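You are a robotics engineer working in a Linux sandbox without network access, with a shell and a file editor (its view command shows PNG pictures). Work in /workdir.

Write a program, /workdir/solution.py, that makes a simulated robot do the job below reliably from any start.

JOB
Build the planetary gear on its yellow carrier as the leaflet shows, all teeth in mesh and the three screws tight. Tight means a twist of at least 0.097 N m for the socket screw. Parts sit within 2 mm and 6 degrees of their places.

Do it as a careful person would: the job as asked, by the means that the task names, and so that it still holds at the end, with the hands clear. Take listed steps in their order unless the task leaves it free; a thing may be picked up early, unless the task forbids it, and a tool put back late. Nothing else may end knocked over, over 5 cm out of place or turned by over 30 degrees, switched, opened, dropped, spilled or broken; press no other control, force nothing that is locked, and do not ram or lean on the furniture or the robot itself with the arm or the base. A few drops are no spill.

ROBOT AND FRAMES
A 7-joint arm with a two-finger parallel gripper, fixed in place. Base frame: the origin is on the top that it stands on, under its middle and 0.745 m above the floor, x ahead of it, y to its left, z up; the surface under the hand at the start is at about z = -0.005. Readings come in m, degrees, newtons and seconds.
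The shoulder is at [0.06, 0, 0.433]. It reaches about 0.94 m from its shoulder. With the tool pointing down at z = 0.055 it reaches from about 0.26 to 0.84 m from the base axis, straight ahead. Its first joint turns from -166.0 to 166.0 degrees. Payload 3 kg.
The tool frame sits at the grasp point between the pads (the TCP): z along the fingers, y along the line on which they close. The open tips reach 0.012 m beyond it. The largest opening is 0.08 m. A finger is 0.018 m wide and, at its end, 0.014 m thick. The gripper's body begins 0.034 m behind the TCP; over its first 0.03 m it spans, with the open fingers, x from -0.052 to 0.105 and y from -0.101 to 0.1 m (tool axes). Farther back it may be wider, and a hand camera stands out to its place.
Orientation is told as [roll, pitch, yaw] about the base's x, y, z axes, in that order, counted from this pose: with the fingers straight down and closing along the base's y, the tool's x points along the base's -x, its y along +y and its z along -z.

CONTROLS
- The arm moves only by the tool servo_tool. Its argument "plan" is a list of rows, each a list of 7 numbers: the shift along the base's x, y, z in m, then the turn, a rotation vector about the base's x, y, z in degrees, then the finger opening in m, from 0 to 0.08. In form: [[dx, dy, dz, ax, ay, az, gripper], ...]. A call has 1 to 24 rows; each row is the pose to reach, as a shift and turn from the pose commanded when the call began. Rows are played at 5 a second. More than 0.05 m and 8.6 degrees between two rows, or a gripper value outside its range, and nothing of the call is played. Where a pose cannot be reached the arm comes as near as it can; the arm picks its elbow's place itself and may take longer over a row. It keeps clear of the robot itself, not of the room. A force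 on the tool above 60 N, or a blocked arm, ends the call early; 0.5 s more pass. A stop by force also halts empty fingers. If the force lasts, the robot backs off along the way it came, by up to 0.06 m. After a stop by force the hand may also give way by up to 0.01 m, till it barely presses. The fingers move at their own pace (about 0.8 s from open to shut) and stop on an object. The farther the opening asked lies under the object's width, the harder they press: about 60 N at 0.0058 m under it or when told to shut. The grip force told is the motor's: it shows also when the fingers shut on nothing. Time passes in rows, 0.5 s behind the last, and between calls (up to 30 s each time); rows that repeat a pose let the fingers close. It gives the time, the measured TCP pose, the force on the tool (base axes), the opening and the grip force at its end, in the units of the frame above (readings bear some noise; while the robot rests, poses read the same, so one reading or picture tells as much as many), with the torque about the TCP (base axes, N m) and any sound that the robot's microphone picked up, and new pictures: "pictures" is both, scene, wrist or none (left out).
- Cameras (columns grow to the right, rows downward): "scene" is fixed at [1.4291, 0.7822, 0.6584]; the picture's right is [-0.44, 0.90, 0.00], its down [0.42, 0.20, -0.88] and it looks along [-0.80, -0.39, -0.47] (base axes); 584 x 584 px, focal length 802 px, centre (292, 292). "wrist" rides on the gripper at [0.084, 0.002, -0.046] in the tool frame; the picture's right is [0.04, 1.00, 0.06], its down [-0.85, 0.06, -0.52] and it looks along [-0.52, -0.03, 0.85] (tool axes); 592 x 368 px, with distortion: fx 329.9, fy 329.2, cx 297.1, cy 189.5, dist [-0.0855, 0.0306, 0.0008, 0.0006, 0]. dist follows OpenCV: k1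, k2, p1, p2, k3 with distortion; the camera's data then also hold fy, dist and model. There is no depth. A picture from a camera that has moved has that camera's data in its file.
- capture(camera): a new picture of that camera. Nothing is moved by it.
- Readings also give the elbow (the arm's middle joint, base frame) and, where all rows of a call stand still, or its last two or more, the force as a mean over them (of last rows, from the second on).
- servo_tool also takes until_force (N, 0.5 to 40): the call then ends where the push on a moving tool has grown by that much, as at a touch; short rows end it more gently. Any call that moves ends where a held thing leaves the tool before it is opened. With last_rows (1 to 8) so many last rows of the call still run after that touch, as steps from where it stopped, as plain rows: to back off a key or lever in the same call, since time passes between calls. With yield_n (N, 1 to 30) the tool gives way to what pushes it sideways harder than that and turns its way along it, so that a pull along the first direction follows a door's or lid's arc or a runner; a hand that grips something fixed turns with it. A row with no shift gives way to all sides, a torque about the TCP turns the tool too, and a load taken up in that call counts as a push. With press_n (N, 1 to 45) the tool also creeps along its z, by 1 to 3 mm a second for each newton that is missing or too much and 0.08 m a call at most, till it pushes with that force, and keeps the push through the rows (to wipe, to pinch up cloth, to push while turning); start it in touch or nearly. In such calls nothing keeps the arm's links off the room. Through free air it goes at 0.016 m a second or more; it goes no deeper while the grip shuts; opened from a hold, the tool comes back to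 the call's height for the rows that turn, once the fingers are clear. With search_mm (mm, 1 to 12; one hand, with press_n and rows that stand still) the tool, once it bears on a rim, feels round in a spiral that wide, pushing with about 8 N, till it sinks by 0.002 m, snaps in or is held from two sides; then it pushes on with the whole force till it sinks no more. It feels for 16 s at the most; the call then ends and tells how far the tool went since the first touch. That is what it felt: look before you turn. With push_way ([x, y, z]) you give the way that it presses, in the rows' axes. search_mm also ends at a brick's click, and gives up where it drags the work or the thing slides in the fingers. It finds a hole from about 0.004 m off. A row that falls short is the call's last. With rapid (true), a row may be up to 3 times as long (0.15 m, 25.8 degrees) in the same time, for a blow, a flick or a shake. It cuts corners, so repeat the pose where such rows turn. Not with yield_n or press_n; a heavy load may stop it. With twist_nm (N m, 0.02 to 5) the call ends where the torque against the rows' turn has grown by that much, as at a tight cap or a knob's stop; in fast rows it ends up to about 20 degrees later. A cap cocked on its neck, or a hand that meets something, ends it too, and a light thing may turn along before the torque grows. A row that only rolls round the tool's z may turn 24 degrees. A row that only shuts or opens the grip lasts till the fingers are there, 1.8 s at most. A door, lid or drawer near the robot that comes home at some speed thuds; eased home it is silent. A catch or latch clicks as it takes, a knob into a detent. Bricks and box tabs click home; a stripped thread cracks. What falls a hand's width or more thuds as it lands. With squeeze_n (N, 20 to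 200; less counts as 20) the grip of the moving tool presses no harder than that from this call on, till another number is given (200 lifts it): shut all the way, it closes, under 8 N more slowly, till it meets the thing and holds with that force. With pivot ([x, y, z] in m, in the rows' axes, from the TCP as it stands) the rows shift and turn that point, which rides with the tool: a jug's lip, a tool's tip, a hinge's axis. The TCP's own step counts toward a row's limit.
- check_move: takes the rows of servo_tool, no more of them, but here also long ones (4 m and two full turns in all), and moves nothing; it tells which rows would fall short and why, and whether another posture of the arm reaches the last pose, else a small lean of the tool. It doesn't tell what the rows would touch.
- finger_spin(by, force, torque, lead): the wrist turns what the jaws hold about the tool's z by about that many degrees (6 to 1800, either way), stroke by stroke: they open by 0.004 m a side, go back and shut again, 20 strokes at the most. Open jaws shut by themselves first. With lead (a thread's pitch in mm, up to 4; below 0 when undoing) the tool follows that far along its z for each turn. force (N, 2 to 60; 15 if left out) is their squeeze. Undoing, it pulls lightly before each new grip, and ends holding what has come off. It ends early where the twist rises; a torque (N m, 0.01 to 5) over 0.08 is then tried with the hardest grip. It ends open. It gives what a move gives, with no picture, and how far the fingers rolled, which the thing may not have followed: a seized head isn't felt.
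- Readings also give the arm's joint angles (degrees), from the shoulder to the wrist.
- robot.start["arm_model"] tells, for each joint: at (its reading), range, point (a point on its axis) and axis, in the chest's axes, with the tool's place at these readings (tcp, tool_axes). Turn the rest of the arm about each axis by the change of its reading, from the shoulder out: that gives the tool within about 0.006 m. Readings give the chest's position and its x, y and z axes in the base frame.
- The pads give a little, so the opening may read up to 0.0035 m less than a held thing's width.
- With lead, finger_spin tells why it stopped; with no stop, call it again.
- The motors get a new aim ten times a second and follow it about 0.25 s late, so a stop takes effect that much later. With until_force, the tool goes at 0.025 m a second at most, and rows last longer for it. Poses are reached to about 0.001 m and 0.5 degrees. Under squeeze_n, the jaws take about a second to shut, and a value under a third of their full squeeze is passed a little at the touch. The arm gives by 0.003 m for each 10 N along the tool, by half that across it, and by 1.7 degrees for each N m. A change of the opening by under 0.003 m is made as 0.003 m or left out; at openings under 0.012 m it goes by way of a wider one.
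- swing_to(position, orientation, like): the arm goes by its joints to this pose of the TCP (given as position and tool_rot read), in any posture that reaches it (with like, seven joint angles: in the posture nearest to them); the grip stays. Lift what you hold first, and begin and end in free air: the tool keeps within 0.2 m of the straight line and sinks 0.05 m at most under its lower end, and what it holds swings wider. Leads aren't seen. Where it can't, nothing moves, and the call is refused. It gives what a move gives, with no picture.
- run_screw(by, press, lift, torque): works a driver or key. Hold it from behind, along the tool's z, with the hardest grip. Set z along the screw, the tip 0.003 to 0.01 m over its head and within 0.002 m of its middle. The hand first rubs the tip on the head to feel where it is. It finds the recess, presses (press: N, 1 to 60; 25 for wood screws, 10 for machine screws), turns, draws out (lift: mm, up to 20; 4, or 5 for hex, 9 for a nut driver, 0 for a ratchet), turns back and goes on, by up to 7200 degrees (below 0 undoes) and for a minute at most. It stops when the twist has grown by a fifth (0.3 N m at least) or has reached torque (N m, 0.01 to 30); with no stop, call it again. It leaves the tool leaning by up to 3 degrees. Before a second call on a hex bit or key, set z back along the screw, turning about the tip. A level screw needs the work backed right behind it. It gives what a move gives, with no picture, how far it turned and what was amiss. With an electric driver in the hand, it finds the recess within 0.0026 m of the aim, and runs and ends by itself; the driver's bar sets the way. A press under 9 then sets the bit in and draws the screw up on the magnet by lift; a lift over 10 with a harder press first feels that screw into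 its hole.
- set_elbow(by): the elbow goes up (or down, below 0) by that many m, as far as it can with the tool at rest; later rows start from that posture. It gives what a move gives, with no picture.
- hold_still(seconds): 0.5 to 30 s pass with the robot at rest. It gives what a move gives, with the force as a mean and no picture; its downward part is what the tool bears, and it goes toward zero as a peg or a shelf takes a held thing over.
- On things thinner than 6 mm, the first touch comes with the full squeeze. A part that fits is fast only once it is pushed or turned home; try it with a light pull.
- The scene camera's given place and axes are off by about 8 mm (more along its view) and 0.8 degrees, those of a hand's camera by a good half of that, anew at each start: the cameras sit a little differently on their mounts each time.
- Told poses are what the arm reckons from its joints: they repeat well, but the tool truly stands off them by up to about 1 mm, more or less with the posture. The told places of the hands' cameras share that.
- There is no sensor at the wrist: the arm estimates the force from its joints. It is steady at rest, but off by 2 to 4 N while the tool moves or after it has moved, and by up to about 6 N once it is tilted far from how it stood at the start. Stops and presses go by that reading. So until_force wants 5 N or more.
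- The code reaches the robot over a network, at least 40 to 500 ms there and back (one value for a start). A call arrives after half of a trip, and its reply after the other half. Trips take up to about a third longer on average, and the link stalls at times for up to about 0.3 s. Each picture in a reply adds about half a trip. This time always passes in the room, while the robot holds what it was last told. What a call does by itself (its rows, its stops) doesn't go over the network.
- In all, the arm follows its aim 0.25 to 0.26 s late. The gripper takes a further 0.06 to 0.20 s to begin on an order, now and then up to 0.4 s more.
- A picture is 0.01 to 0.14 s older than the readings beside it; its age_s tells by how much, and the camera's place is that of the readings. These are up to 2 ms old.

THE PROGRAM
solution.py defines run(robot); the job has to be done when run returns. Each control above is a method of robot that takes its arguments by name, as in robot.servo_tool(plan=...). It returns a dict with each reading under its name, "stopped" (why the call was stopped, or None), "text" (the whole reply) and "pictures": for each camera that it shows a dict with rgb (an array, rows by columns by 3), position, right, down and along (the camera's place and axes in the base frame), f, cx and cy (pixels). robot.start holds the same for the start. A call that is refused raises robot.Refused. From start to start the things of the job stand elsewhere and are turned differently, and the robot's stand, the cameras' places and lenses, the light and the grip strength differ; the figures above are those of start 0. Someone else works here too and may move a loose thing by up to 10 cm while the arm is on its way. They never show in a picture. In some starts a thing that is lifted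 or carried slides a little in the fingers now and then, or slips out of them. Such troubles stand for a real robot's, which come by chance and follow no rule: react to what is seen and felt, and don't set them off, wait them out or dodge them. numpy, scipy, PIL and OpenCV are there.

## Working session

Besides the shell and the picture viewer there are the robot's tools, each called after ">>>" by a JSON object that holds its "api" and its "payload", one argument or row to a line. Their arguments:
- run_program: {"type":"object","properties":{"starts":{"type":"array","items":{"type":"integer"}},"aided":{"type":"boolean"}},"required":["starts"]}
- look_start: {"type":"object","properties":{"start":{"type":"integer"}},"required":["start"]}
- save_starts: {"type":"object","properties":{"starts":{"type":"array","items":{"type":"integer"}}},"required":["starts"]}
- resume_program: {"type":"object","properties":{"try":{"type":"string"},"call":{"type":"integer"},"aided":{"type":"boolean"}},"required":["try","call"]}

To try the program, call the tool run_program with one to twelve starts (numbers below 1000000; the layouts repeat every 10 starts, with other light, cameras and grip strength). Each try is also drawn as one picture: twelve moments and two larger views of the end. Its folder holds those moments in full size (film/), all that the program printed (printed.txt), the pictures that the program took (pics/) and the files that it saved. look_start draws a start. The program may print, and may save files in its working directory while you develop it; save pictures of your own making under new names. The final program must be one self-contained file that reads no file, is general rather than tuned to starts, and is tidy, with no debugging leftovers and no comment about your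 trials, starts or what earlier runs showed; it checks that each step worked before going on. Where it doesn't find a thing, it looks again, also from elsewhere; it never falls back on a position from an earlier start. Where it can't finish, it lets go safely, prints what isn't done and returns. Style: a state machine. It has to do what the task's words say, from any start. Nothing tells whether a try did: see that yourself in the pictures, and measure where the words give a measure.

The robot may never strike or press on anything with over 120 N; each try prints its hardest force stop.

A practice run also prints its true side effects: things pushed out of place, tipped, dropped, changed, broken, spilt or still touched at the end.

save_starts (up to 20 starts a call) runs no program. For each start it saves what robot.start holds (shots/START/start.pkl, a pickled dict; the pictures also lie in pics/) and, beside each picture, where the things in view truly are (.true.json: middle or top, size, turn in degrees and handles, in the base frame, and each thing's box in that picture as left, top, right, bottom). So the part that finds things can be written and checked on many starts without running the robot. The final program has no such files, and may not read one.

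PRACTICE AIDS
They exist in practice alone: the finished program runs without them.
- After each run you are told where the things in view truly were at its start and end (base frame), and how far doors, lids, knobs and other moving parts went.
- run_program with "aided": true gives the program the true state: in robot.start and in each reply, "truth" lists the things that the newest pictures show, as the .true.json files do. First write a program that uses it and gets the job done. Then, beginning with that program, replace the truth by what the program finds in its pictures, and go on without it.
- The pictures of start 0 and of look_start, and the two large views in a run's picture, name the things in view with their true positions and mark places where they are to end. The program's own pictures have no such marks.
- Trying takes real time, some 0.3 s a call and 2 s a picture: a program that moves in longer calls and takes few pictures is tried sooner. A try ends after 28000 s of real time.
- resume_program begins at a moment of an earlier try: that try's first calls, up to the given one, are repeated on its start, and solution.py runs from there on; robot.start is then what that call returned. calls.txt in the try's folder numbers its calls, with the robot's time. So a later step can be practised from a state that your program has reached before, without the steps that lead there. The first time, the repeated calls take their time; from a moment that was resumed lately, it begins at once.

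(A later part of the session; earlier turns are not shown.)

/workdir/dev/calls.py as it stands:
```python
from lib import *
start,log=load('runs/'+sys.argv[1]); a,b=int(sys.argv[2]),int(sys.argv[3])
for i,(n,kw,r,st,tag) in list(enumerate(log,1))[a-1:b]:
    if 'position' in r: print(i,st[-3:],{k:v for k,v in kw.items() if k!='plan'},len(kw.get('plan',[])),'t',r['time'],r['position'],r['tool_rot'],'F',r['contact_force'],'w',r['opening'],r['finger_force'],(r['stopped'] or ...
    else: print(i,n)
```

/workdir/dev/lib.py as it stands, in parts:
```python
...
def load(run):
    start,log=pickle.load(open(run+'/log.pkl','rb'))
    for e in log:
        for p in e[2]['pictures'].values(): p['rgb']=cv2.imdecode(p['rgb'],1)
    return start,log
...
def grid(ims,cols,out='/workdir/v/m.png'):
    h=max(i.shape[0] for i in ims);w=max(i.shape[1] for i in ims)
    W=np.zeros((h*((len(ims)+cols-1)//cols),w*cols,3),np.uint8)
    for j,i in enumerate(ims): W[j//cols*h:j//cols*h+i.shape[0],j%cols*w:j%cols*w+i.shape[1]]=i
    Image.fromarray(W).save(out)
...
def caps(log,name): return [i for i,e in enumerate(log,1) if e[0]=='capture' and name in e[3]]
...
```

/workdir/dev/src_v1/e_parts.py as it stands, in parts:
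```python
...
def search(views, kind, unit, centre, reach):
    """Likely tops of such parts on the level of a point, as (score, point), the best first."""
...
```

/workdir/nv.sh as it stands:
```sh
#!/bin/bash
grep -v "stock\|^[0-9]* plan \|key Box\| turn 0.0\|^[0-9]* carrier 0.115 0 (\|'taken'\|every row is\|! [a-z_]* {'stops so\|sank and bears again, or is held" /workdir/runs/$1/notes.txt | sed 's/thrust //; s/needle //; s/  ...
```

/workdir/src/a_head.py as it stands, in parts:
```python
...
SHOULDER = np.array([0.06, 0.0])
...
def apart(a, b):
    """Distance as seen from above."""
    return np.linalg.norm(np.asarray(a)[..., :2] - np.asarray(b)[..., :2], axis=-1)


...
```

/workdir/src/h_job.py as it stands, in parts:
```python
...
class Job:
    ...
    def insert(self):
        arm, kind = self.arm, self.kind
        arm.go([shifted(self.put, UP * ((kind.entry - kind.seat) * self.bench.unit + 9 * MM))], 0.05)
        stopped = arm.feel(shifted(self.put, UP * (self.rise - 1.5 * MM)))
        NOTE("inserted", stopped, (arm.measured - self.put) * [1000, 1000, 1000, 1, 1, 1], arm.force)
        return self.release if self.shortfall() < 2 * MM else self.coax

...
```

```bash
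cd /workdir && for s in 21 25; do ./nv.sh 016_start$s | awk '/===== collar 0/{f=1} f' | head -26; done; python3 dev/calls.py 016_start21 425 441 | cut -c1-200
```

```text
385 ===== collar 0
391 measure collar [-0.0839 -0.2893 0.0236] moved [-1.884 -0.4237 0.7959] bias [0.0982] support 0.83
391 replan 0.9929 (0, 0) [-0.0839 -0.2893 0.0285 0. 0. 0. ]
395 grasped 23.29 [-0.4955 -0.4847 -0.2927 -0.3 0.4 0. ] [-0.24 -0.76 0.19]
397 fitting 0.4983 [ 0.2888 -0.412 0.0547 0.0428 0. 0. ] 0.0
404 inserted True [-0.1191 0.2928 11.94 -0.1428 0.2 -0.2 ] [ 0.7 0.8 -1.6]
405 searched [ 0.7809 1.393 0.2369 -0.0428 0.2 -0.3 ]
410 ===== collar 1
416 measure collar [-0.0419 -0.245 0.0224] moved [-1.083 1.4 -0.4596] bias [0.3039] support 0.93
416 replan 1.833 (-6, 0) [-0.0428 -0.2458 0.0281 42. -6. 0. ]
420 grasped 22.9 [ 2.586 0.231 -3.66 -0.3 0.2 0.2 ] [ 0.61 1.24 -0.79]
422 fitting 0.5722 [ 0.2289 -0.4244 0.0555 29.68 -6. 0. ] 0.0
429 inserted True [ 2.752 -0.4234 11.98 -0.2802 0.1 0.3 ] [ 0.9 1. -0.8]
430 searched it sank and bears again, or is h [ 0.1523 1.377 2.581 -0.2802 0.4 0.1 ]
431 searched [2.352 5.477 2.481 0.2198 0.7 0. ]
431 TROUBLE the collar does not go in
440 ! look_down_at {'would fall short': 'row 15, 16, 17, 18, 19, 20, 21, 22, 23, 24 (row 15: joint 5, 6 at its end (1 is at the shoulder); short by 0.
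441 ! look_down_at {'would fall short': 'row 15, 16, 17, 18, 19, 20, 21, 22, 23, 24 (row 15: joint 5, 6 at its end (1 is at the shoulder); short by 0.
442 ! look_down_at {'would fall short': 'row 16, 17, 18, 19, 20, 21, 22, 23, 24 (row 16: joint 5, 6 at its end (1 is at the shoulder); short by 0.022 
443 ! look_down_at {'would fall short': 'row 16, 17, 18, 19, 20, 21, 22, 23, 24 (row 16: joint 5, 6 at its end (1 is at the shoulder); short by 0.023 
444 ! look_down_at {'would fall short': 'row 5, 16, 17, 18, 19, 20, 21, 22, 23, 24 (row 5: joint 5, 6 at its end (1 is at the shoulder); short by 0.00
445 ! look_down_at {'would fall short': 'row 5, 6, 7, 8, 15, 16, 17, 18, 19, 20, 21, 22, 23, 24 (row 5: joint 5, 6 at its end (1 is at the shoulder); 
446 ! look_down_at {'would fall short': 'row 5, 6, 7, 8, 9, 10, 13, 14, 15, 16, 17, 18, 19, 20, 21, 22, 23, 24 (row 5: joint 5, 6 at its end (1 is at 
447 ! look_down_at {'would fall short': 'row 5, 6, 7, 8, 9, 10, 11, 12, 13, 14, 15, 16, 17, 18, 19, 20, 21, 22, 23, 24 (row 5: joint 5, 6 at its end (
448 ! look_down_at {'would fall short': 'row 4, 5, 6, 7, 8, 9, 10, 11, 12, 13, 14, 15, 16, 17, 18, 19, 20, 21, 22, 23, 24 (row 4: joint 5, 6 at its en
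449 ! look_down_at {'would fall short': 'row 4, 5, 6, 7, 8, 9, 10, 11, 12, 13, 14, 15, 16, 17, 18, 19, 20, 21, 22, 23, 24 (row 4: joint 5, 6 at its en
389 ===== collar 0
395 measure collar [ 0.2006 -0.2164 0.0186] moved [-0.9929 -2.098 -1.433] bias [0.0791] support 0.92
395 replan 1.863 (6, 0) [ 0.2017 -0.217 0.0248 -30. 6. 0. ]
399 grasped 22.73 [ 0.2415 -0.0679 -0.1835 0.2 -0.1 0. ] [-0.03 0.95 3.04]
401 fitting 0.5228 [ 0.61 -0.0767 0.05 -25.99 6. 0. ] 0.0
408 inserted True [ 0.8652 -0.3408 10.05 0.1877 -0.1 -0.3 ] [0.5 0.2 0.8]
409 searched [ 0.2652 2.659 -0.048 -1.012 -0.3 -0.3 ]
414 ===== collar 1
420 measure collar [ 0.2013 -0.1565 0.019 ] moved [-1.562 -0.9387 -1.002] bias [0.0436] support 0.85
420 replan 2.711 (12, 0) [ 0.2015 -0.159 0.0259 -84. 12. 0. ]
424 grasped 22.73 [-0.1134 0.7768 -3.497 1.2 0.5 0.2 ] [-0.95 1.33 2.39]
426 fitting 0.6116 [ 0.5558 -0.062 0.0507 -62.45 12. 0. ] 0.0
433 inserted True [ 0.3025 -0.2129 2.883 1.154 0.3 0.4 ] [-0.2 -0.3 2.1]
434 searched [2.603 1.787 2.783 1.754 0.3 0.1 ]
435 searched [-3.297 -0.3129 2.783 1.154 -0.1 0.3 ]
435 TROUBLE the collar does not go in
444 ! look_down_at {'would fall short': 'row 6, 7, 8, 9, 10, 11, 12, 13, 14, 15, 16, 17, 18, 19, 20, 21, 22, 23, 24 (row 6: joint 5, 6 at its end (1 i
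445 ! look_down_at {'would fall short': 'row 7, 8, 9, 10, 11, 12, 13, 14, 15, 16, 17, 18, 19, 20, 21, 22, 23, 24 (row 7: joint 5, 6 at its end (1 is a
446 ! look_down_at {'would fall short': 'row 7, 8, 9, 10, 11, 12, 13, 14, 15, 16, 17, 18, 19, 20, 21, 22, 23, 24 (row 7: joint 5, 6 at its end (1 is a
447 ! look_down_at {'would fall short': 'row 6, 7, 8, 9, 10, 11, 12, 13, 14, 15, 16, 17, 18, 19, 20, 21, 22, 23, 24 (row 6: joint 5, 6 at its end (1 i
448 ! look_down_at {'would fall short': 'row 5, 6, 7, 8, 9, 10, 11, 12, 13, 14, 15, 16, 17, 18, 19, 20, 21, 22, 23, 24 (row 5: joint 5, 6 at its end (
449 ! look_down_at {'would fall short': 'row 5, 6, 7, 8, 9, 10, 11, 12, 13, 14, 15, 16, 17, 18, 19, 20, 21, 22, 23, 24 (row 5: joint 5, 6 at its end (
450 ! look_down_at {'would fall short': 'row 4, 5, 6, 7, 8, 9, 10, 11, 12, 13, 14, 15, 16, 17, 18, 19, 20, 21, 22, 23, 24 (row 4: joint 5, 6 at its en
451 ! look_down_at {'would fall short': 'row 5, 6, 7, 8, 9, 10, 11, 12, 13, 14, 15, 16, 17, 18, 19, 20, 21, 22, 23, 24 (row 5: joint 5, 6 at its end (
452 ! look_down_at {'would fall short': 'row 4, 5, 6, 7, 8, 9, 10, 11, 12, 13, 14, 15, 16, 17, 18, 19, 20, 21, 22, 23, 24 (row 4: joint 5, 6 at its en
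453 ! look_down_at {'would fall short': 'row 4, 5, 6, 7, 8, 9, 10, 11, 12, 13, 14, 15, 16, 17, 18, 19, 20, 21, 22, 23, 24 (row 4: joint 5, 6 at its en
425 capture
426 check_move
427 ['go', 'follow', 'play'] {} 4 t 612.2 [0.2342, -0.4238, 0.1016] [0.6, -5.7, 29.4] F [1.1, 1.0, -1.5] w 0.0234 38.9 
428 ['go', 'follow', 'play'] {} 6 t 613.9 [0.2343, -0.4245, 0.0691] [0.6, -5.7, 29.4] F [0.1, 0.7, -1.6] w 0.0234 38.8 
429 ['feel', 'follow', 'play'] {'until_force': 7} 7 t 615.2 [0.2341, -0.4251, 0.0638] [0.5, -5.7, 29.4] F [0.9, 1.0, -0.8] w 0.0234 39.0 stopped in row 4: the force on the tool changed by
430 ['run', 'coax', 'play'] {'press_n': 9, 'search_mm': 3, 'push_way': [0, 0, -1]} 2 t 620.0 [0.2315, -0.4233, 0.0544] [0.3, -5.4, 29.4] F [1.5, 0.3, 0.4] w 0.0234 38.5 stopped in row 2: it sank and b
431 ['run', 'coax', 'play'] {'press_n': 9, 'search_mm': 6, 'push_way': [0, 0, -1]} 2 t 637.2 [0.2337, -0.4192, 0.0543] [0.2, -5.1, 29.9] F [-5.3, 3.2, 8.8] w 0.0234 39.3 
432 ['go', 'follow', 'play'] {} 11 t 639.9 [0.2361, -0.4188, 0.1545] [0.1, -5.4, 30.1] F [0.6, 1.0, -1.0] w 0.0234 38.7 
433 check_move
434 ['go', 'follow', 'play'] {} 13 t 643.1 [-0.0423, -0.25, 0.0908] [0.4, -5.9, 41.5] F [0.4, -0.1, -0.6] w 0.0234 39.3 
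435 ['feel', 'follow', 'play'] {'until_force': 7} 14 t 646.5 [-0.0373, -0.2456, 0.0378] [0.4, -5.9, 42.0] F [0.9, 1.3, -1.0] w 0.0234 38.9 
436 ['feel', 'follow', 'play'] {'until_force': 7} 6 t 648.0 [-0.0375, -0.2455, 0.0279] [0.5, -5.9, 42.0] F [2.8, 0.1, -1.8] w 0.0234 39.4 stopped in row 5: the force on the tool changed by
437 ['let_go', 'jaws', 'play'] {} 3 t 649.4 [-0.0375, -0.2455, 0.0279] [0.5, -5.9, 42.0] F [3.0, -0.1, -1.5] w 0.0296 0.4 
438 ['go', 'follow', 'play'] {} 13 t 653.4 [-0.0373, -0.2456, 0.1565] [0.2, -6.0, 42.0] F [1.2, -0.1, -1.5] w 0.0296 0.0 
439 ['let_go', 'jaws', 'play'] {} 3 t 655.0 [-0.0373, -0.2456, 0.1564] [0.2, -6.0, 42.0] F [1.3, -0.2, -1.5] w 0.08 0.1 
440 check_move
441 check_move
```

```bash
cd /workdir && sed -i 's/grep -v "stock/grep -v "would fall\\|stock/' nv.sh; for s in 21 25; do ./nv.sh 016_start$s | awk '/does not go in/{f=1} f' | head -8; done; python3 dev/calls.py 016_start21 452 458 | cut -c1-200; cd dev;  python3 - <<'EOF'
from lib import *
for s,ii in ((21,(439,453,454,455)),(25,(443,457,458)),(23,(295,296,297)),(28,(87,88,89,90))):
    start,log=pickle.load(open(f'../runs/016_start{s}/log.pkl','rb'))
    for i in ii:
        r=log[i-1][2]
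        if 'position' in r: print(s,i,log[i-1][3][1:],np.round(log[i-1][1].get('plan',[0])[-1],3),r['position'],r['tool_rot'],r['joint angles'],r['contact_force'],r['stopped'])
print(start['arm_model']['range'])
EOF
```

```text
431 TROUBLE the collar does not go in
451 swing [-0.0402 -0.2456 0.1567 41.7 -5.8 0.2 ] [ 0.3105 -0.4396 0.2553 15. 40. 0. ]
452 ! go {'out of reach, approached as far as the arm can': 'row 3 (row 3: joint 5, 6 at its end (1 is at the shoulder); short by 0.029 m and 0.0 degr
452 TROUBLE a move fell short
453 ! go {'out of reach, approached as far as the arm can': 'row 2 (row 2: joint 5, 6 at its end (1 is at the shoulder); short by 0.007 m and 0.0 degr
453 TROUBLE a move fell short
454 ! go {'out of reach, approached as far as the arm can': 'row 2 (row 2: joint 5, 6 at its end (1 is at the shoulder); short by 0.007 m and 0.0 degr
454 TROUBLE a move fell short
435 TROUBLE the collar does not go in
455 swing [ 0.2014 -0.1582 0.1544 -82.8 12.5 0.2 ] [ 0.6067 -0.1248 0.2622 -75. 30. 0. ]
456 ! go {'out of reach, approached as far as the arm can': 'row 3 (row 3: joint 5, 6 at its end (1 is at the shoulder); short by 0.013 m and 2.0 degr
456 TROUBLE a move fell short
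457 ! go {'out of reach, approached as far as the arm can': 'row 2 (row 2: joint 5, 6 at its end (1 is at the shoulder); short by 0.007 m and 1.0 degr
457 TROUBLE a move fell short
458 ! go {'out of reach, approached as far as the arm can': 'row 2 (row 2: joint 5, 6 at its end (1 is at the shoulder); short by 0.007 m and 1.0 degr
458 TROUBLE a move fell short
452 ['go', 'follow', 'play'] {} 7 t 657.3 [-0.0372, -0.2455, 0.2296] [0.2, -5.8, 42.0] F [0.5, 0.2, -2.8] w 0.08 0.0 
453 ['go', 'follow', 'play'] {} 3 t 658.2 [-0.0368, -0.2446, 0.2327] [0.1, -5.3, 42.0] F [1.0, 0.4, -2.4] w 0.08 0.1 
454 ['go', 'follow', 'play'] {} 3 t 659.2 [-0.0364, -0.2436, 0.2354] [-0.1, -4.9, 42.0] F [0.8, 0.4, -1.9] w 0.08 0.1 
455 ['go', 'follow', 'play'] {} 3 t 660.1 [-0.0362, -0.2434, 0.239] [-0.3, -4.4, 42.0] F [0.1, 0.5, -0.8] w 0.08 0.0 
456 ['go', 'follow', 'play'] {} 3 t 661.1 [-0.0359, -0.2426, 0.241] [-0.3, -4.4, 42.0] F [0.2, -0.1, -0.9] w 0.08 0.1 
457 ['go', 'follow', 'play'] {} 3 t 662.0 [-0.0355, -0.2417, 0.2445] [-0.5, -3.9, 42.0] F [0.2, 0.5, -1.5] w 0.08 0.1 
21 439 ['recover', 'let_go', 'jaws', 'play'] [0.   0.   0.   0.   0.   0.   0.08] [-0.0373, -0.2456, 0.1564] [0.2, -6.0, 42.0] [-73.5, 27.3, -51.2, 150.2, -127.2, -28.6, -34.8] [1.3, -0.2, -1.5] None
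21 453 ['recover', 'let_go', 'back_away', 'go', 'follow', 'play'] [0.   0.   0.01 0.   0.   0.   0.08] [-0.0368, -0.2446, 0.2327] [0.1, -5.3, 42.0] [-74.5, 9.3, -43.3, 146.6, -164.8, -32.6, 7.0] [1.0, 0.4, -2.4] None
21 454 ['recover', 'let_go', 'back_away', 'go', 'follow', 'play'] [0.   0.   0.01 0.   0.   0.   0.08] [-0.0364, -0.2436, 0.2354] [-0.1, -4.9, 42.0] [-70.5, 8.6, -47.4, 147.2, -164.8, -32.5, 7.0] [0.8, 0.4, -1.9] None
21 455 ['recover', 'let_go', 'back_away', 'go', 'follow', 'play'] [0.   0.   0.01 0.   0.   0.   0.08] [-0.0362, -0.2434, 0.239] [-0.3, -4.4, 42.0] [-65.3, 8.0, -52.6, 147.5, -164.8, -32.6, 7.0] [0.1, 0.5, -0.8] None
25 443 ['recover', 'let_go', 'jaws', 'play'] [0.   0.   0.   0.   0.   0.   0.08] [0.1985, -0.1555, 0.1547] [0.2, 12.8, -82.6] [-110.9, 36.1, 67.0, 157.3, 124.1, -30.7, -88.5] [-0.5, 1.0, -0.4] None
25 457 ['recover', 'let_go', 'back_away', 'go', 'follow', 'play'] [0.   0.   0.01 0.   0.   0.   0.08] [0.1982, -0.1562, 0.2308] [0.6, 10.9, -82.7] [-128.2, 15.1, 79.2, 154.1, 164.9, -32.8, -132.0] [-0.2, 1.5, -0.4] None
25 458 ['recover', 'let_go', 'back_away', 'go', 'follow', 'play'] [0.   0.   0.01 0.   0.   0.   0.08] [0.1981, -0.1556, 0.2336] [1.1, 10.4, -82.6] [-132.4, 14.9, 83.5, 154.7, 164.9, -32.6, -132.0] [-0.5, 1.0, -0.1] None
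23 296 ['carry', 'look_at_carrier', 'travel', 'go', 'follow', 'play'] [0.    0.    0.244 0.    0.    0.    0.   ] [0.2462, -0.0214, 0.2346] [0.1, -12.0, -146.4] [85.6, 16.6, -90.8, 157.7, -163.7, -33.0, -54.7] [-0.6, -2.4, -1.8] None
23 297 ['recover', 'let_go', 'back_away', 'go', 'follow', 'play'] [0.   0.   0.01 0.   0.   0.   0.  ] [0.2459, -0.0214, 0.2353] [0.5, -11.7, -146.5] [87.7, 16.5, -92.7, 158.0, -163.9, -32.7, -54.3] [-0.1, -0.5, -0.6] None
28 87 ['insert', 'go', 'follow', 'play'] [ 0.     0.    -0.036  0.     0.     0.     0.   ] [0.4768, 0.1004, 0.0347] [-0.2, -5.8, -160.4] [-24.0, 45.2, 26.7, 133.0, -63.8, 23.2, -140.4] [-0.4, -0.3, 1.7] None
28 88 ['insert', 'feel', 'follow', 'play'] [ 0.     0.    -0.012  0.     0.     0.     0.   ] [0.4772, 0.1001, 0.0245] [-0.1, -5.8, -160.5] [-23.0, 46.8, 25.4, 131.8, -65.0, 22.6, -139.4] [0.1, -0.2, 0.5] stopped in row 5: the force on the tool passed its limit at 60 N (the readings are from after the stop); the commanded pose is now the measured one
28 89 ['recover', 'let_go', 'back_away', 'go', 'follow', 'play'] [0.    0.    0.127 0.    0.    0.    0.   ] [0.4769, 0.1003, 0.1512] [-0.1, -5.8, -160.4] [-39.5, 27.1, 46.2, 143.1, -43.5, 30.8, -155.0] [-0.9, -0.2, -1.7] None
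[[-164.0, 164.0], [-99.0, 99.0], [-164.0, 164.0], [6.0, 174.0], [-164.0, 164.0], [-33.0, 179.0], [-209.0, 119.0]]
```

```bash
cd /workdir/dev;  python3 - <<'EOF'
from lib import *
for s in range(21,30):
    start,log=pickle.load(open(f'../runs/016_start{s}/log.pkl','rb'))
    prev=None; out=[]
    for i,e in enumerate(log,1):
        r=e[2]
        if 'joint angles' in r:
            j=r['joint angles']
            if prev and (j[5]<0)!=(prev[5]<0) or e[0]=='swing_to': out.append(f"{i}{'S' if e[0]=='swing_to' else ''} {e[3][1][:9]} r{apart(r['position'],SHOULDER):.2f} z{r['position'][2]:.2f} ({prev[2]:.0f},{prev[4]:.0f},{prev[5]:.0f})>({j[2]:.0f},{j[4]:.0f},{j[5]:.0f})")
            prev=j
    print(s,len(out),'; '.join(out[:7]))
EOF
```

```text
21 27 41 calibrate r0.47 z0.13 (32,-45,26)>(5,-122,-1); 44 calibrate r0.49 z0.13 (5,-122,-1)>(12,-59,43); 86 grasp r0.33 z0.02 (2,-29,5)>(-6,-29,-4); 90 grasp r0.34 z0.09 (-5,-29,-4)>(3,-27,6); 110 grasp r0.42 z0.04 (2,-8,6)>(-0,-8,-2); 114 grasp r0.42 z0.11 (-0,-8,-1)>(2,-7,7); 134 grasp r0.38 z0.04 (0,-9,1)>(-2,-9,-8)
22 15 25S find_carr r0.76 z0.36 (-18,10,118)>(6,35,79); 89 grasp r0.31 z0.02 (-0,-47,2)>(-12,-48,-9); 93 grasp r0.31 z0.08 (-12,-48,-8)>(2,-45,4); 211 grasp r0.39 z0.04 (10,-54,6)>(-1,-61,-0); 215 recover r0.39 z0.15 (-4,-62,-3)>(30,-37,14); 445 look_at_p r0.37 z0.09 (4,-28,4)>(-1,-28,-1); 452 grasp r0.37 z0.10 (-6,-27,-8)>(0,-27,1)
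23 1 281 grasp r0.19 z0.12 (24,-115,29)>(-43,-130,-14)
24 17 41 calibrate r0.47 z0.13 (31,-39,26)>(-35,-60,-22); 44 calibrate r0.51 z0.13 (-35,-60,-22)>(-43,-1,29); 346 grasp r0.22 z0.04 (-18,45,6)>(12,51,-12); 350 grasp r0.23 z0.11 (12,51,-12)>(-27,42,9); 453 grasp r0.38 z0.07 (-13,36,7)>(1,46,-1); 457 recover r0.38 z0.16 (6,45,-5)>(-26,29,12); 550S find_part r0.79 z0.36 (-127,-29,109)>(5,27,74)
25 21 83 look_at_p r0.30 z0.08 (6,-41,3)>(-2,-45,-0); 90 grasp r0.30 z0.09 (-12,-43,-11)>(3,-47,2); 110 grasp r0.37 z0.03 (15,-62,8)>(-1,-79,-1); 113 grasp r0.37 z0.04 (-3,-82,-2)>(0,-77,0); 134 grasp r0.40 z0.03 (13,-49,8)>(-0,-56,-0); 137 grasp r0.40 z0.04 (-2,-56,-2)>(1,-56,1); 159 grasp r0.35 z0.03 (-1,-46,0)>(-13,-45,-11)
26 8 41 calibrate r0.49 z0.13 (28,-39,26)>(-22,-49,-17); 44 calibrate r0.49 z0.13 (-22,-49,-17)>(-49,10,26); 382 look_at_p r0.33 z0.09 (-6,38,4)>(8,43,-5); 391 carry r0.48 z0.14 (4,42,-2)>(-16,23,18); 406 look_at_p r0.27 z0.09 (10,16,2)>(10,12,-3); 415 carry r0.49 z0.14 (5,8,-12)>(-19,26,20); 433 grasp r0.21 z0.04 (6,77,8)>(33,51,-20)
27 43 41 calibrate r0.37 z0.14 (21,-34,11)>(-26,-61,-11); 44 calibrate r0.40 z0.13 (-26,-61,-11)>(-51,4,22); 90 insert r0.38 z0.04 (-3,54,2)>(5,62,-3); 93 release r0.38 z0.08 (7,62,-5)>(-4,56,3); 209 carry r0.37 z0.08 (-15,31,9)>(3,40,-1); 215 release r0.39 z0.13 (3,38,-2)>(-13,28,9); 233 carry r0.37 z0.08 (-14,28,9)>(2,35,-1)
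28 1 95 recover r0.24 z0.15 (14,-122,12)>(-43,-132,-22)
29 17 41 calibrate r0.53 z0.14 (16,-21,27)>(-9,-34,-10); 44 calibrate r0.56 z0.13 (-9,-34,-10)>(-49,16,34); 128 grasp r0.37 z0.04 (-14,62,7)>(0,85,-0); 131 grasp r0.37 z0.04 (2,88,-1)>(-0,82,0); 145 recover r0.36 z0.04 (-8,53,4)>(9,61,-6); 149 recover r0.36 z0.16 (14,58,-10)>(-28,31,11); 176 find_part r0.69 z0.21 (-24,-4,38)>(-9,-14,-1)
```

```bash
cd /workdir; for s in 21 22 23 24 25 26 27 29; do echo -n "$s: "; grep "=====\|grasped\|inserted\|searched\|rocked\|TROUBLE" runs/016_start$s/notes.txt | python3 -c "
import sys,re
o=''
for l in sys.stdin:
    w=l.split()
    v=re.search(r'\[([^\]]*)\]',l); v=v and [float(x) for x in v[1].split()]
    if w[1]=='=====': o+=' | '+w[-2][:3].replace('gea',w[2][:3])+w[-1]
    elif w[1]=='grasped':
        if max(map(abs,v[:3]))>1: o+=' G(%.1f %.1f %.1f)'%tuple(v[:3])
    elif w[1]=='inserted': o+=' %.1f'%v[2]
    elif w[1]=='TROUBLE': o+=' T'+w[0]
    else: o+=' %s(%.1f %.1f %.1f)'%(w[1][0],*v[:3])
print(o)"; done
```

```text
21:  | but0 0.7 | was0 0.1 | was1 0.6 | was2 0.8 | bea0 31.8 s(3.5 -0.5 -0.3) | bea1 G(-0.8 -1.6 -3.0) 33.4 s(0.4 1.0 -0.4) | bea2 0.2 | pla0 -0.1 | pla1 -0.3 | pla2 -0.5 | sun0 -0.8 | rin0 8.6 | col0 11.9 s(0.8 1.4 0.2) | col1 G(2.6 0.2 -3.7) 12.0 s(0.2 1.4 2.6) s(2.4 5.5 2.5) T431 T452 T453 T454 T455 T456 T457
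22:  | but0 1.3 | was0 0.4 | was1 0.3 | was2 35.4 s(-0.9 1.0 0.9) | bea0 G(-1.9 0.2 -2.8) 32.9 s(0.5 0.8 -0.7) | bea1 T213 | bea1 -0.5 | bea2 1.4 | pla0 0.6 | pla1 1.1 | pla2 0.1 | sun0 -0.3 | rin0 8.7 | col0 0.2 | col1 -0.0 | col2 G(-0.3 -1.0 0.2) 0.6 | pla0 3.1 s(0.7 -1.3 0.6) | scr0 0.7 T667 T772 T877 T982 T1087
23:  | but0 1.0 | was0 0.9 | was1 1.2 | was2 0.8 | bea0 G(1.3 -0.1 -0.1) 28.1 s(2.9 2.3 -0.2) | bea1 -0.2 | bea2 29.0 s(1.2 -3.3 -0.2) | pla0 G(-1.5 -0.7 -2.5) -1.4 | pla1 T296 T297 T298 T299 T300 T301 T302
24:  | but0 0.8 | was0 0.4 | was1 0.4 | was2 1.6 | bea0 0.1 | bea1 29.4 s(1.0 -0.3 0.2) | bea2 28.7 s(3.4 -2.5 -1.1) | pla0 T248 | pla0 G(-2.1 -0.4 -2.7) 17.1 s(0.6 3.4 -0.9) | pla1 G(0.3 -0.2 -3.1) -0.9 | pla2 -0.9 | sun0 T368 | sun0 T455 | sun0 T515 T516 | sun0 0.7 | rin0 11.5 | col0 10.3 s(-0.0 -0.4 -0.4) | col1 1.1 | col2 0.0 | pla0 2.3 s(2.8 -2.0 -0.2) | scr0 G(-1.7 -1.7 -3.4) 8.5 s(0.2 0.2 -0.8) T868 T967 T1066 T1174 T1212
25:  | but0 1.0 | was0 1.7 | was1 33.7 s(-0.0 -0.3 1.1) | was2 1.2 | bea0 -1.2 | bea1 29.5 s(3.6 -1.0 -0.4) | bea2 G(-1.3 -1.2 -2.6) 29.5 s(1.5 -3.1 -1.8) | pla0 16.1 s(1.3 -2.2 -1.9) | pla1 G(-2.5 -0.6 -3.8) 19.8 s(-0.2 0.4 0.2) | pla2 -0.6 | sun0 -0.5 | rin0 19.5 s(-0.9 -0.3 -0.5) | col0 10.1 s(0.3 2.7 -0.0) | col1 G(-0.1 0.8 -3.5) 2.9 s(2.6 1.8 2.8) s(-3.3 -0.3 2.8) T435 T456 T457 T458 T459 T460 T461
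26:  | but0 1.5 | was0 1.2 | was1 33.1 s(0.2 -0.2 0.9) | was2 32.6 s(-1.5 3.4 1.0) | bea0 G(0.2 1.6 -2.8) 30.4 s(-0.2 -1.7 -0.8) | bea1 -0.7 | bea2 -1.1 | pla0 -1.1 | pla1 -1.5 | pla2 -0.1 | sun0 -0.5 | rin0 11.9 | col0 -0.2 | col1 0.5 | col2 0.6 | pla0 0.7 | scr0 0.8 T598 T697 T796 T895 T994
27:  | but0 2.3 | was0 0.6 | was1 0.6 | was2 0.4 | bea0 -0.4 | bea1 -0.3 | bea2 -1.3 | pla0 -1.4 | pla1 -1.6 | pla2 -1.5 | sun0 -0.9 | rin0 8.1 | col0 -0.0 | col1 0.6 | col2 0.3 | pla0 1.2 | scr0 -1.4 T602 T634 T739 T838 | scr1 -1.8 T1017 T1116 T1215 T1314 T1413
29:  | but0 1.4 | was0 0.8 | was1 31.1 s(-1.1 1.8 29.2) s(-7.9 10.3 20.8) T141 | was1 31.3 s(-5.5 1.8 0.7) | was2 G(-0.7 -3.2 -3.1) T230 | was2 G(-0.9 -3.6 -2.3) T288 | was2 T352 | was2 T410 | was2 T468
```

```bash
cd /workdir; ./nv.sh 016_start24 | awk '$1>=236 && $1<=600' | grep -v "fitting\|key \[\| turn \|swing" | cut -c1-125; grep "stock sun" runs/016_start24/notes.txt | cut -c1-70;  cat dev/pics.py
```

```text
236 inserted True [-0.5631 0.5614 28.71 0.0512 -0.1 0. ] [-0.2 -0.8 -0.7]
237 searched [ 3.437 -2.539 -1.085 -0.4488 -0.6 -0.1 ]
242 ===== planet 0
248 measure planet [ 0.364 -0.0372 0.0211] moved [ 1.783 -0.8785 -2.366] bias [-0.1429] support 0.28
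248 TROUBLE the planet is not where it was
289 ===== planet 0
295 measure planet [ 0.3637 -0.0367 0.0225] moved [ 0.5074 0.2621 -0.9077] bias [-0.1708] support 0.9
295 replan 0.9935 (0, 90) [ 0.3637 -0.0367 0.0243 -26.69 0. 0. ]
299 grasped 41.58 [-2.052 -0.4075 -2.683 0.694 0.6 0.2 ] [-0.42 -0.77 1.83]
308 inserted True [-1.328 -0.2352 17.09 0.4203 0.5 0. ] [-1. 0.6 -2. ]
309 searched [ 0.5716 3.365 -0.9055 0.7203 0.2 0.2 ]
314 ===== planet 1
320 measure planet [0.3252 0.0024 0.0224] moved [-0.4924 -0.6358 -1.043] bias [-0.2162] support 0.82
320 replan 1.609 (6, 90) [ 0.3264 0.0021 0.025 -16.41 6. 0. ]
324 grasped 41.58 [ 0.3445 -0.1552 -3.071 -0.2904 0.5 -0.2 ] [-1.26 -0.63 2.14]
333 inserted True [ 0.0925 -0.1107 -0.9407 -0.3171 0.2 -0.1 ] [0.1 0.3 3.1]
338 ===== planet 2
344 measure planet [0.2749 0.0216 0.0226] moved [-0.7779 -0.2272 -0.8435] bias [-0.6467] support 0.82
344 replan 2.345 (12, 90) [ 0.277 0.0229 0.0259 30.93 12. 0. ]
348 grasped 41.36 [ 0.2932 -0.2507 -0.0523 -0.2329 0.3 -0.1 ] [0.34 0.31 2.71]
357 inserted False [-0.059 0.3005 -0.9414 -0.2725 0.3 -0.1 ] [-0.5 -1.5 1.2]
362 ===== sun 0
368 measure sun [0.3707 0.2004 0.0512] moved [-2.423 -7.683 -2.93] bias [-0.3569] support 0.51
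368 TROUBLE the sun is not where it was
445 ===== sun 0
451 measure sun [0.3736 0.2084 0.0543] moved [-2.09 -0.8987 0.1655] bias [0.0047] support 0.68
451 replan 0.4103 (0, 0) [ 0.3736 0.2084 0.0476 85.8 0. 0. ]
455 grasped 0.0 [-0.2719 -0.6163 0.18 -0.4986 0.1 -0.2 ] [0.16 0.12 1.11]
455 TROUBLE the sun is not in the fingers
497 ===== sun 0
503 measure sun [0.4219 0.1773 0.0536] moved [-1.328 -1.034 -0.5216] bias [-0.039] support 0.6
503 replan 0.3867 (0, 0) [ 0.4219 0.1773 0.0469 -5.59 0. 0. ]
507 grasped 15.64 [-0.412 -0.2109 -0.0329 -0.4103 0.2 0. ] [0.65 0.09 0.77]
515 TROUBLE a move fell short
516 TROUBLE a move fell short
570 ===== sun 0
576 measure sun [0.4185 0.1819 0.054 ] moved [-0.7222 -0.1363 -0.0707] bias [-0.0293] support 1.0
576 replan 0.4054 (0, 0) [ 0.4185 0.1819 0.0474 -71.18 0. 0. ]
580 grasped 15.64 [ 0.2177 0.018 0.0162 -0.0184 0.1 0.1 ] [-0.94 -0.43 1.19]
589 inserted False [ 0.6597 0.2159 0.7314 0.014 -0.2 0. ] [-1.7 -0.2 6.3]
594 ===== ring 0
600 measure ring [0.7143 0.387 0.0179] moved [ 0.0481 -0.0184 -0.2458] bias [0.0335] support 0.86
600 replan 4.463 (6, 90) [ 0.668 0.3613 0.013 -62.35 6. 0. ]
45 stock sun gear [0.3734 0.2074 0.0541] 0.76
72 stock sun gear [0.3747 0.2087 0.0541] 0.72
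271 stock sun gear [0.3731 0.2043 0.0631] 0.56
289 stock sun gear [0.3731 0.208 0.0541] 0.76
442 stock sun gear [0.3757 0.2093 0.0541] 0.6
445 stock sun gear [0.3757 0.2093 0.0541] 0.65
479 stock sun gear [0.4232 0.1783 0.0541] 0.55
497 stock sun gear [0.4232 0.1783 0.0541] 0.69
552 stock sun gear [0.418 0.1783 0.0631] 0.73
570 stock sun gear [0.4192 0.182 0.0541] 0.81
from lib import *
start,log=load('runs/'+sys.argv[1]); sc=float(sys.argv[3])
idx=[int(a) for a in sys.argv[4:]] or [i for i,e in enumerate(log,1) if 'wrist' in e[2]['pictures']]
ims=[cv2.resize(log[i-1][2]['pictures']['wrist']['rgb'],None,fx=sc,fy=sc,interpolation=cv2.INTER_AREA) for i in idx]
for i,im in zip(idx,ims): cv2.putText(im,str(i),(3,14),0,.5,(0,255,0),1)
grid(ims,int(sys.argv[2]))
```

```bash
cd /workdir; python3 - <<'EOF'
import sys; sys.path.insert(0,'dev')
from lib import *
start,log=load('runs/016_start24')
print([i for i in caps(log,'look_at_part') if 240<i<250 or 360<i<580],[i for i in caps(log,'carry') if 500<i<590])
EOF
python3 dev/pics.py 016_start24 3 0.75 245 248 365 368 448 451 503 512 585
```

```text
[245, 248, 365, 368, 448, 451, 500, 503, 573, 576] [512, 585]
```

View /workdir/v/m.png

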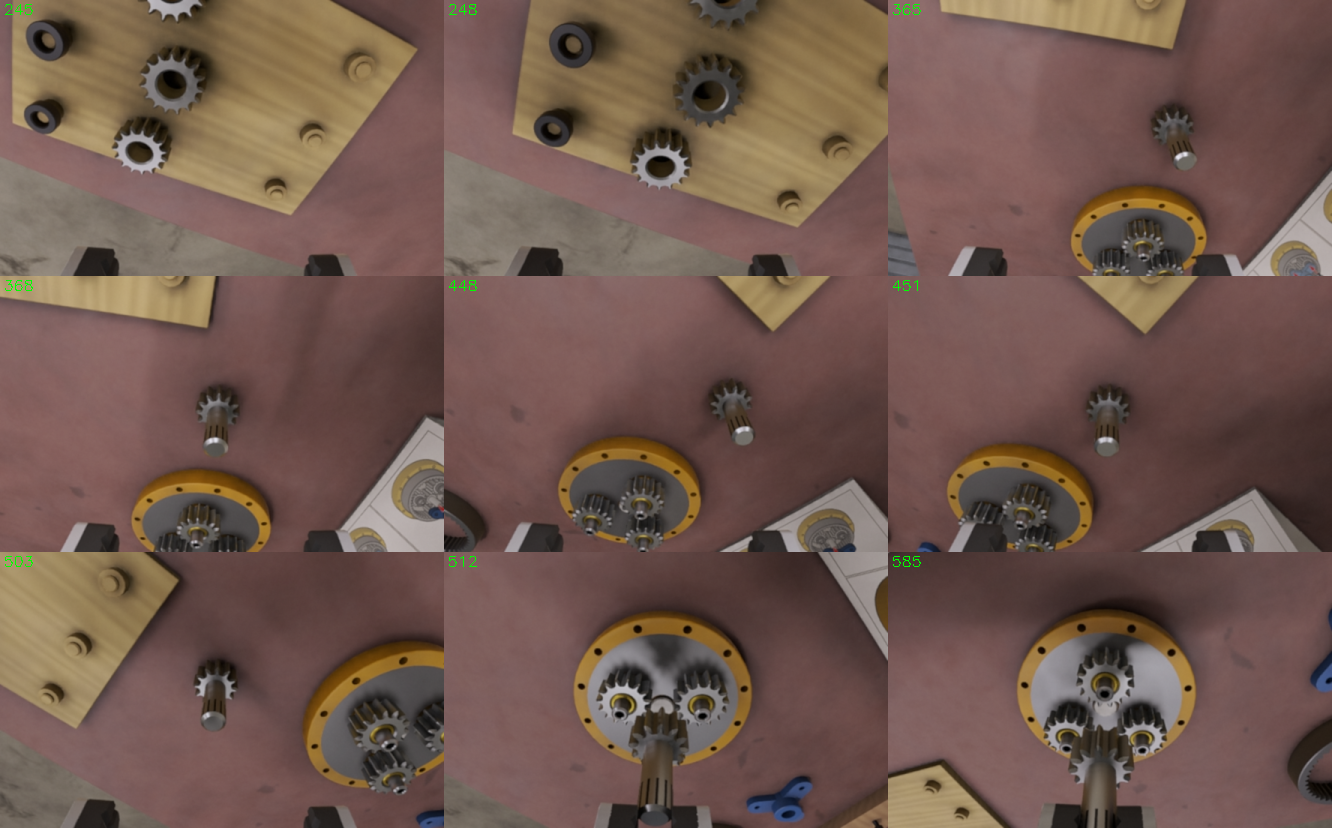

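```bash
cd /workdir; ./nv.sh 016_start29 | awk '$1>=118 && $1<=240' | grep -v "fitting\|key \[\| turn \|swing" | cut -c1-125; ./nv.sh 016_start22 | awk '$1>=203 && $1<=270' | grep -v "fitting\|key \[\| turn \|swing" | cut -c1-125;  grep "stock needle" runs/016_start22/notes.txt | cut -c1-70; python3 - <<'EOF'
import sys; sys.path.insert(0,'dev')
from lib import *
start,log=load('runs/016_start29')
a=[i for i in caps(log,'look_at_part')+caps(log,'carry') if 108<i<232]; a.sort(); print(a)
ims=[log[i-1][2]['pictures']['wrist']['rgb'] for i in a]
start,log=load('runs/016_start22')
b=[i for i in caps(log,'look_at_part') if 207<i<266]; print(b)
ims+=[log[i-1][2]['pictures']['wrist']['rgb'] for i in b]
ims=[cv2.resize(i,None,fx=.7,fy=.7,interpolation=cv2.INTER_AREA) for i in ims]
for i,im in zip(a+b,ims): cv2.putText(im,str(i),(3,14),0,.5,(0,255,0),1)
grid(ims,3)
EOF
```

```text
120 ===== washer 1
126 measure washer [0.3477 0.2255 0.0209] moved [ 0.4154 -0.3986 1.414] bias [-0.1618 0.4365] support 0.69
126 replan 1.416 (0, 0) [ 0.3477 0.2255 0.0287 96. 0. 0. ]
130 grasped 28.82 [ 0.0986 0.6053 0.2378 -0.1 -0.1 -0.3 ] [-0.88 -0.2 2.16]
139 inserted True [-0.1371 0.662 31.15 -0.2436 -0.3 -0.1 ] [0.4 1. 1.6]
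140 searched [-1.137 1.762 29.25 0.4564 -0.7 -0.7 ]
141 searched [-7.937 10.26 20.75 -0.4436 0.2 0.4 ]
141 TROUBLE the washer does not go in
195 ===== washer 1
201 measure washer [0.3076 0.2657 0.0202] moved [ 0.1547 -0.3233 0.7664] bias [-0.2006 0.4474] support 0.77
201 replan 1.354 (0, 0) [ 0.3076 0.2657 0.028 78. 0. 0. ]
205 grasped 28.82 [ 0.3767 0.0818 -0.0145 -0.2 0.2 -0.1 ] [-1.56 0.31 2.58]
214 inserted True [ 0.1985 0.1256 31.3 0.1017 -0.1 0.1 ] [-1.9 0.1 2.1]
215 searched [-5.502 1.826 0.6977 0.1017 -0.4 0.1 ]
220 ===== washer 2
226 measure washer [0.3174 0.1819 0.0259] moved [-0.034 -1.648 6.476] bias [-0.5103 0.0536] support 0.53
226 replan 1.752 (0, 0) [ 0.3174 0.1819 0.0337 30. 0. 0. ]
230 grasped 17.14 [-0.7346 -3.193 -3.124 -0.2 0.5 -0.3 ] [-1.47 0.71 2.89]
230 TROUBLE the washer is not in the fingers
203 ===== bearing 1
209 measure bearing [0.4217 0.1526 0.0198] moved [ 0.3111 -0.0065 -0.8369] bias [-0.0892] support 0.65
209 replan 0.871 (0, 0) [ 0.4217 0.1526 0.0193 126. 0. 0. ]
213 grasped 0.0 [ 0.2813 0.0833 0.2675 -0.2 0.2 0.1 ] [ 0.26 -0.09 0.78]
213 TROUBLE the bearing is not in the fingers
258 ===== bearing 1
264 measure bearing [0.3723 0.1842 0.0197] moved [-0.455 0.0193 -0.9473] bias [-0.1942] support 0.9
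264 replan 0.8684 (0, 0) [ 0.3723 0.1842 0.0192 60. 0. 0. ]
268 grasped 17.09 [ 0.3254 -0.3784 0.1779 0. 0.3 -0.1 ] [ 0.32 -0.7 1.73]
51 stock needle bearing [0.3052 0.1651 0.0206] 0.82
51 stock needle bearing [0.3902 0.1751 0.0206] 0.81
51 stock needle bearing [0.4227 0.1526 0.0206] 0.8
81 stock needle bearing [0.3052 0.1664 0.0206] 0.91
81 stock needle bearing [0.4214 0.1526 0.0206] 0.91
81 stock needle bearing [0.3902 0.1764 0.0206] 0.87
237 stock needle bearing [0.3727 0.1842 0.0206] 0.81
237 stock needle bearing [0.3065 0.1667 0.0206] 0.79
258 stock needle bearing [0.3727 0.1842 0.0206] 0.9
258 stock needle bearing [0.3052 0.1654 0.0206] 0.89
[111, 123, 126, 135, 198, 201, 210, 223, 226]
[209, 261, 264]
```

View /workdir/v/m.png

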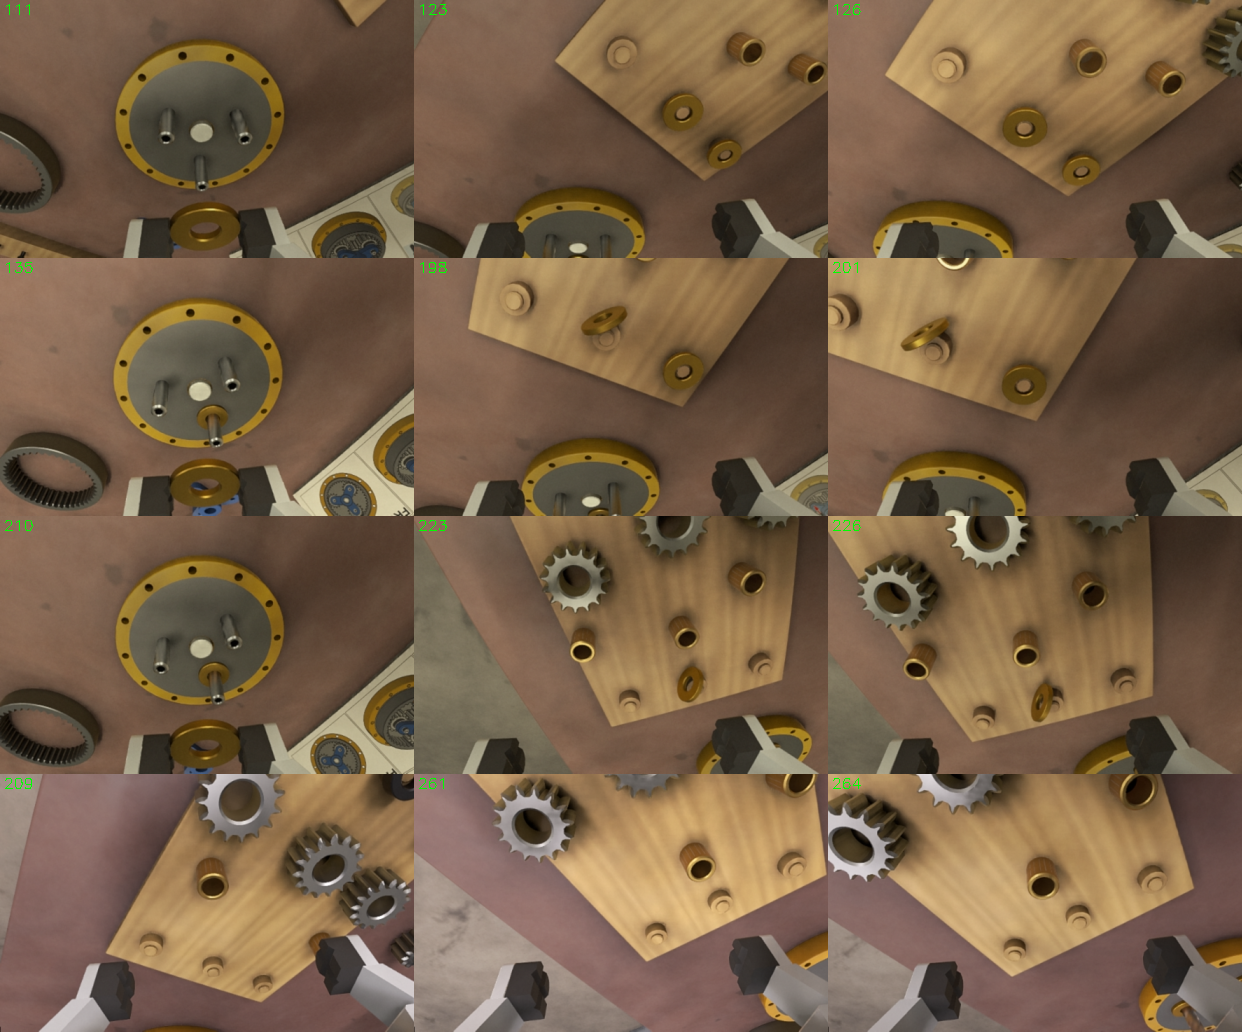

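```bash
cd /workdir; python3 - <<'EOF'
import re,collections,numpy as np,pickle
H=dict(button=8,washer=4,bearing=20,planet=20,sun=62.5,ring=24,collar=8,keeper=22,screw=26)
for s in (21,22,23,24,25,26,27,28,29):
    t=open(f'runs/016_start{s}/notes.txt').read()
    m=re.search(r'centre=array\(\[([^\]]*)\]\), turn=[^,]*, scale=([\d.]+)',t); z=float(m[1].split(',')[2])*1000; sc=float(m[2])
    d=collections.defaultdict(list)
    for m in re.finditer(r'measure ([a-z ]+) \[([^\]]*)\].*support ([\d.]+)',t):
        k=next(w for w in m[1].split() if w in H); d[k].append('%.1f'%(float(m[2].split()[2])*1000-z+20*sc-H[k]*sc))
    print(s,sc,' '.join(k[:3]+':'+','.join(v[:5]) for k,v in d.items()))
EOF
```

```text
21 1.022 but:-1.8 was:18.4,18.2,18.2 bea:9.3,9.2,9.2 pla:9.3,9.0,9.0 sun:-0.9 rin:-2.2 col:18.8,17.6
22 1.036 but:0.3 was:17.8,17.3,15.8 bea:8.2,8.2,8.1,9.8 pla:9.1,9.6,9.0 sun:-0.1 rin:-1.6 col:17.2,17.5,17.7 kee:0.6,0.5 scr:4.8
23 0.9305 but:-0.1 was:17.4,18.3,18.2 bea:9.4,9.4,8.9 pla:8.3,10.0
24 0.9332 but:-1.0 was:16.7,17.1,17.1 bea:8.8,8.8,7.9 pla:6.6,8.0,7.9,8.1 sun:-3.0,0.1,-0.6,-0.2 rin:-0.3 col:17.1,18.7,17.7 kee:-0.1,-0.4 scr:1.9
25 0.9503 but:0.1 was:16.3,16.4,16.4 bea:7.0,8.4,6.7 pla:6.1,8.6,7.4 sun:-0.4 rin:-1.0 col:16.5,16.9
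26 0.9401 but:0.2 was:17.7,18.2,18.0 bea:8.8,8.5,8.1 pla:8.0,6.4,8.8 sun:-0.7 rin:-2.4 col:18.0,18.5,18.8 kee:-0.2 scr:3.8
27 1.025 but:0.1 was:16.1,16.8,16.5 bea:9.1,8.4,7.4 pla:6.5,7.0,7.3 sun:-1.1 rin:-2.3 col:17.2,17.9,17.2 kee:-0.1 scr:1.5,1.2
28 0.9637 but:-0.1
29 0.9334 but:-0.1 was:19.1,19.4,18.7,24.4,23.9
```

```bash
cd /workdir; python3 dev/calls.py 016_start24 507 520 | cut -c1-170; python3 - <<'EOF'
import sys; sys.path.insert(0,'dev')
from lib import *
rows=[]
for s in (21,22,23,24,25,26,27):
    start,log=load(f'runs/016_start{s}')
    seen={}
    for i in caps(log,'carry'): seen.setdefault((log[i-1][4]['kind'],log[i-1][4]['number'],log[i-1][4]['pick'][0]),i)
    ims=[cv2.resize(log[i-1][2]['pictures']['wrist']['rgb'][208:,205:365],(76,76),interpolation=cv2.INTER_AREA) for i in seen.values()][:18]
    rows+=ims+[np.zeros((76,76,3),np.uint8)]*(18-len(ims))
grid(rows,18)
EOF
```

```text
507 ['grasp', 'jaws', 'play'] {'squeeze_n': 40} 3 t 902.8 [0.4215, 0.1771, 0.0469] [0.0, 0.2, -6.0] F [0.3, 0.2, 1.3] w 0.0146 33.2 
508 ['go', 'follow', 'play'] {} 5 t 905.0 [0.422, 0.1772, 0.0635] [-0.1, 0.2, -5.9] F [-0.5, 1.0, 1.2] w 0.0139 45.9 
509 ['go', 'follow', 'play'] {} 6 t 906.9 [0.4218, 0.1773, 0.1331] [0.0, 0.2, -5.9] F [-0.5, -1.4, -2.1] w 0.0139 46.1 
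510 check_move
511 ['go', 'follow', 'play'] {} 7 t 909.0 [0.4375, 0.3223, 0.1357] [0.0, 0.3, -0.6] F [0.1, -0.3, -0.4] w 0.0139 45.9 
512 capture
513 check_move
514 ['go', 'follow', 'play'] {} 3 t 910.6 [0.4588, 0.3227, 0.1094] [-0.1, 0.4, -1.2] F [-1.2, 0.4, -0.6] w 0.0139 46.1 
515 ['go', 'follow', 'play'] {} 4 t 912.0 [0.4604, 0.3235, 0.1042] [-0.1, 0.3, -1.2] F [0.0, 1.9, 12.8] w 0.0139 45.8 
516 ['go', 'follow', 'play'] {} 7 t 914.0 [0.4583, 0.3223, 0.1494] [-0.1, 0.4, -1.2] F [-1.1, 0.4, -2.0] w 0.0139 45.9 
517 ['go', 'follow', 'play'] {} 3 t 915.2 [0.4585, 0.3227, 0.1594] [-0.1, 0.3, -1.2] F [0.0, -0.1, -2.0] w 0.0139 45.4 
518 check_move
519 ['go', 'follow', 'play'] {} 7 t 917.3 [0.4222, 0.1774, 0.1224] [-0.2, 0.2, -5.8] F [1.2, 1.7, 0.9] w 0.0139 46.3 
520 ['feel', 'follow', 'play'] {'until_force': 7} 15 t 921.0 [0.4223, 0.1775, 0.0639] [-0.2, 0.1, -5.9] F [0.2, -0.2, 4.0] w 0.0139 46.1 
```

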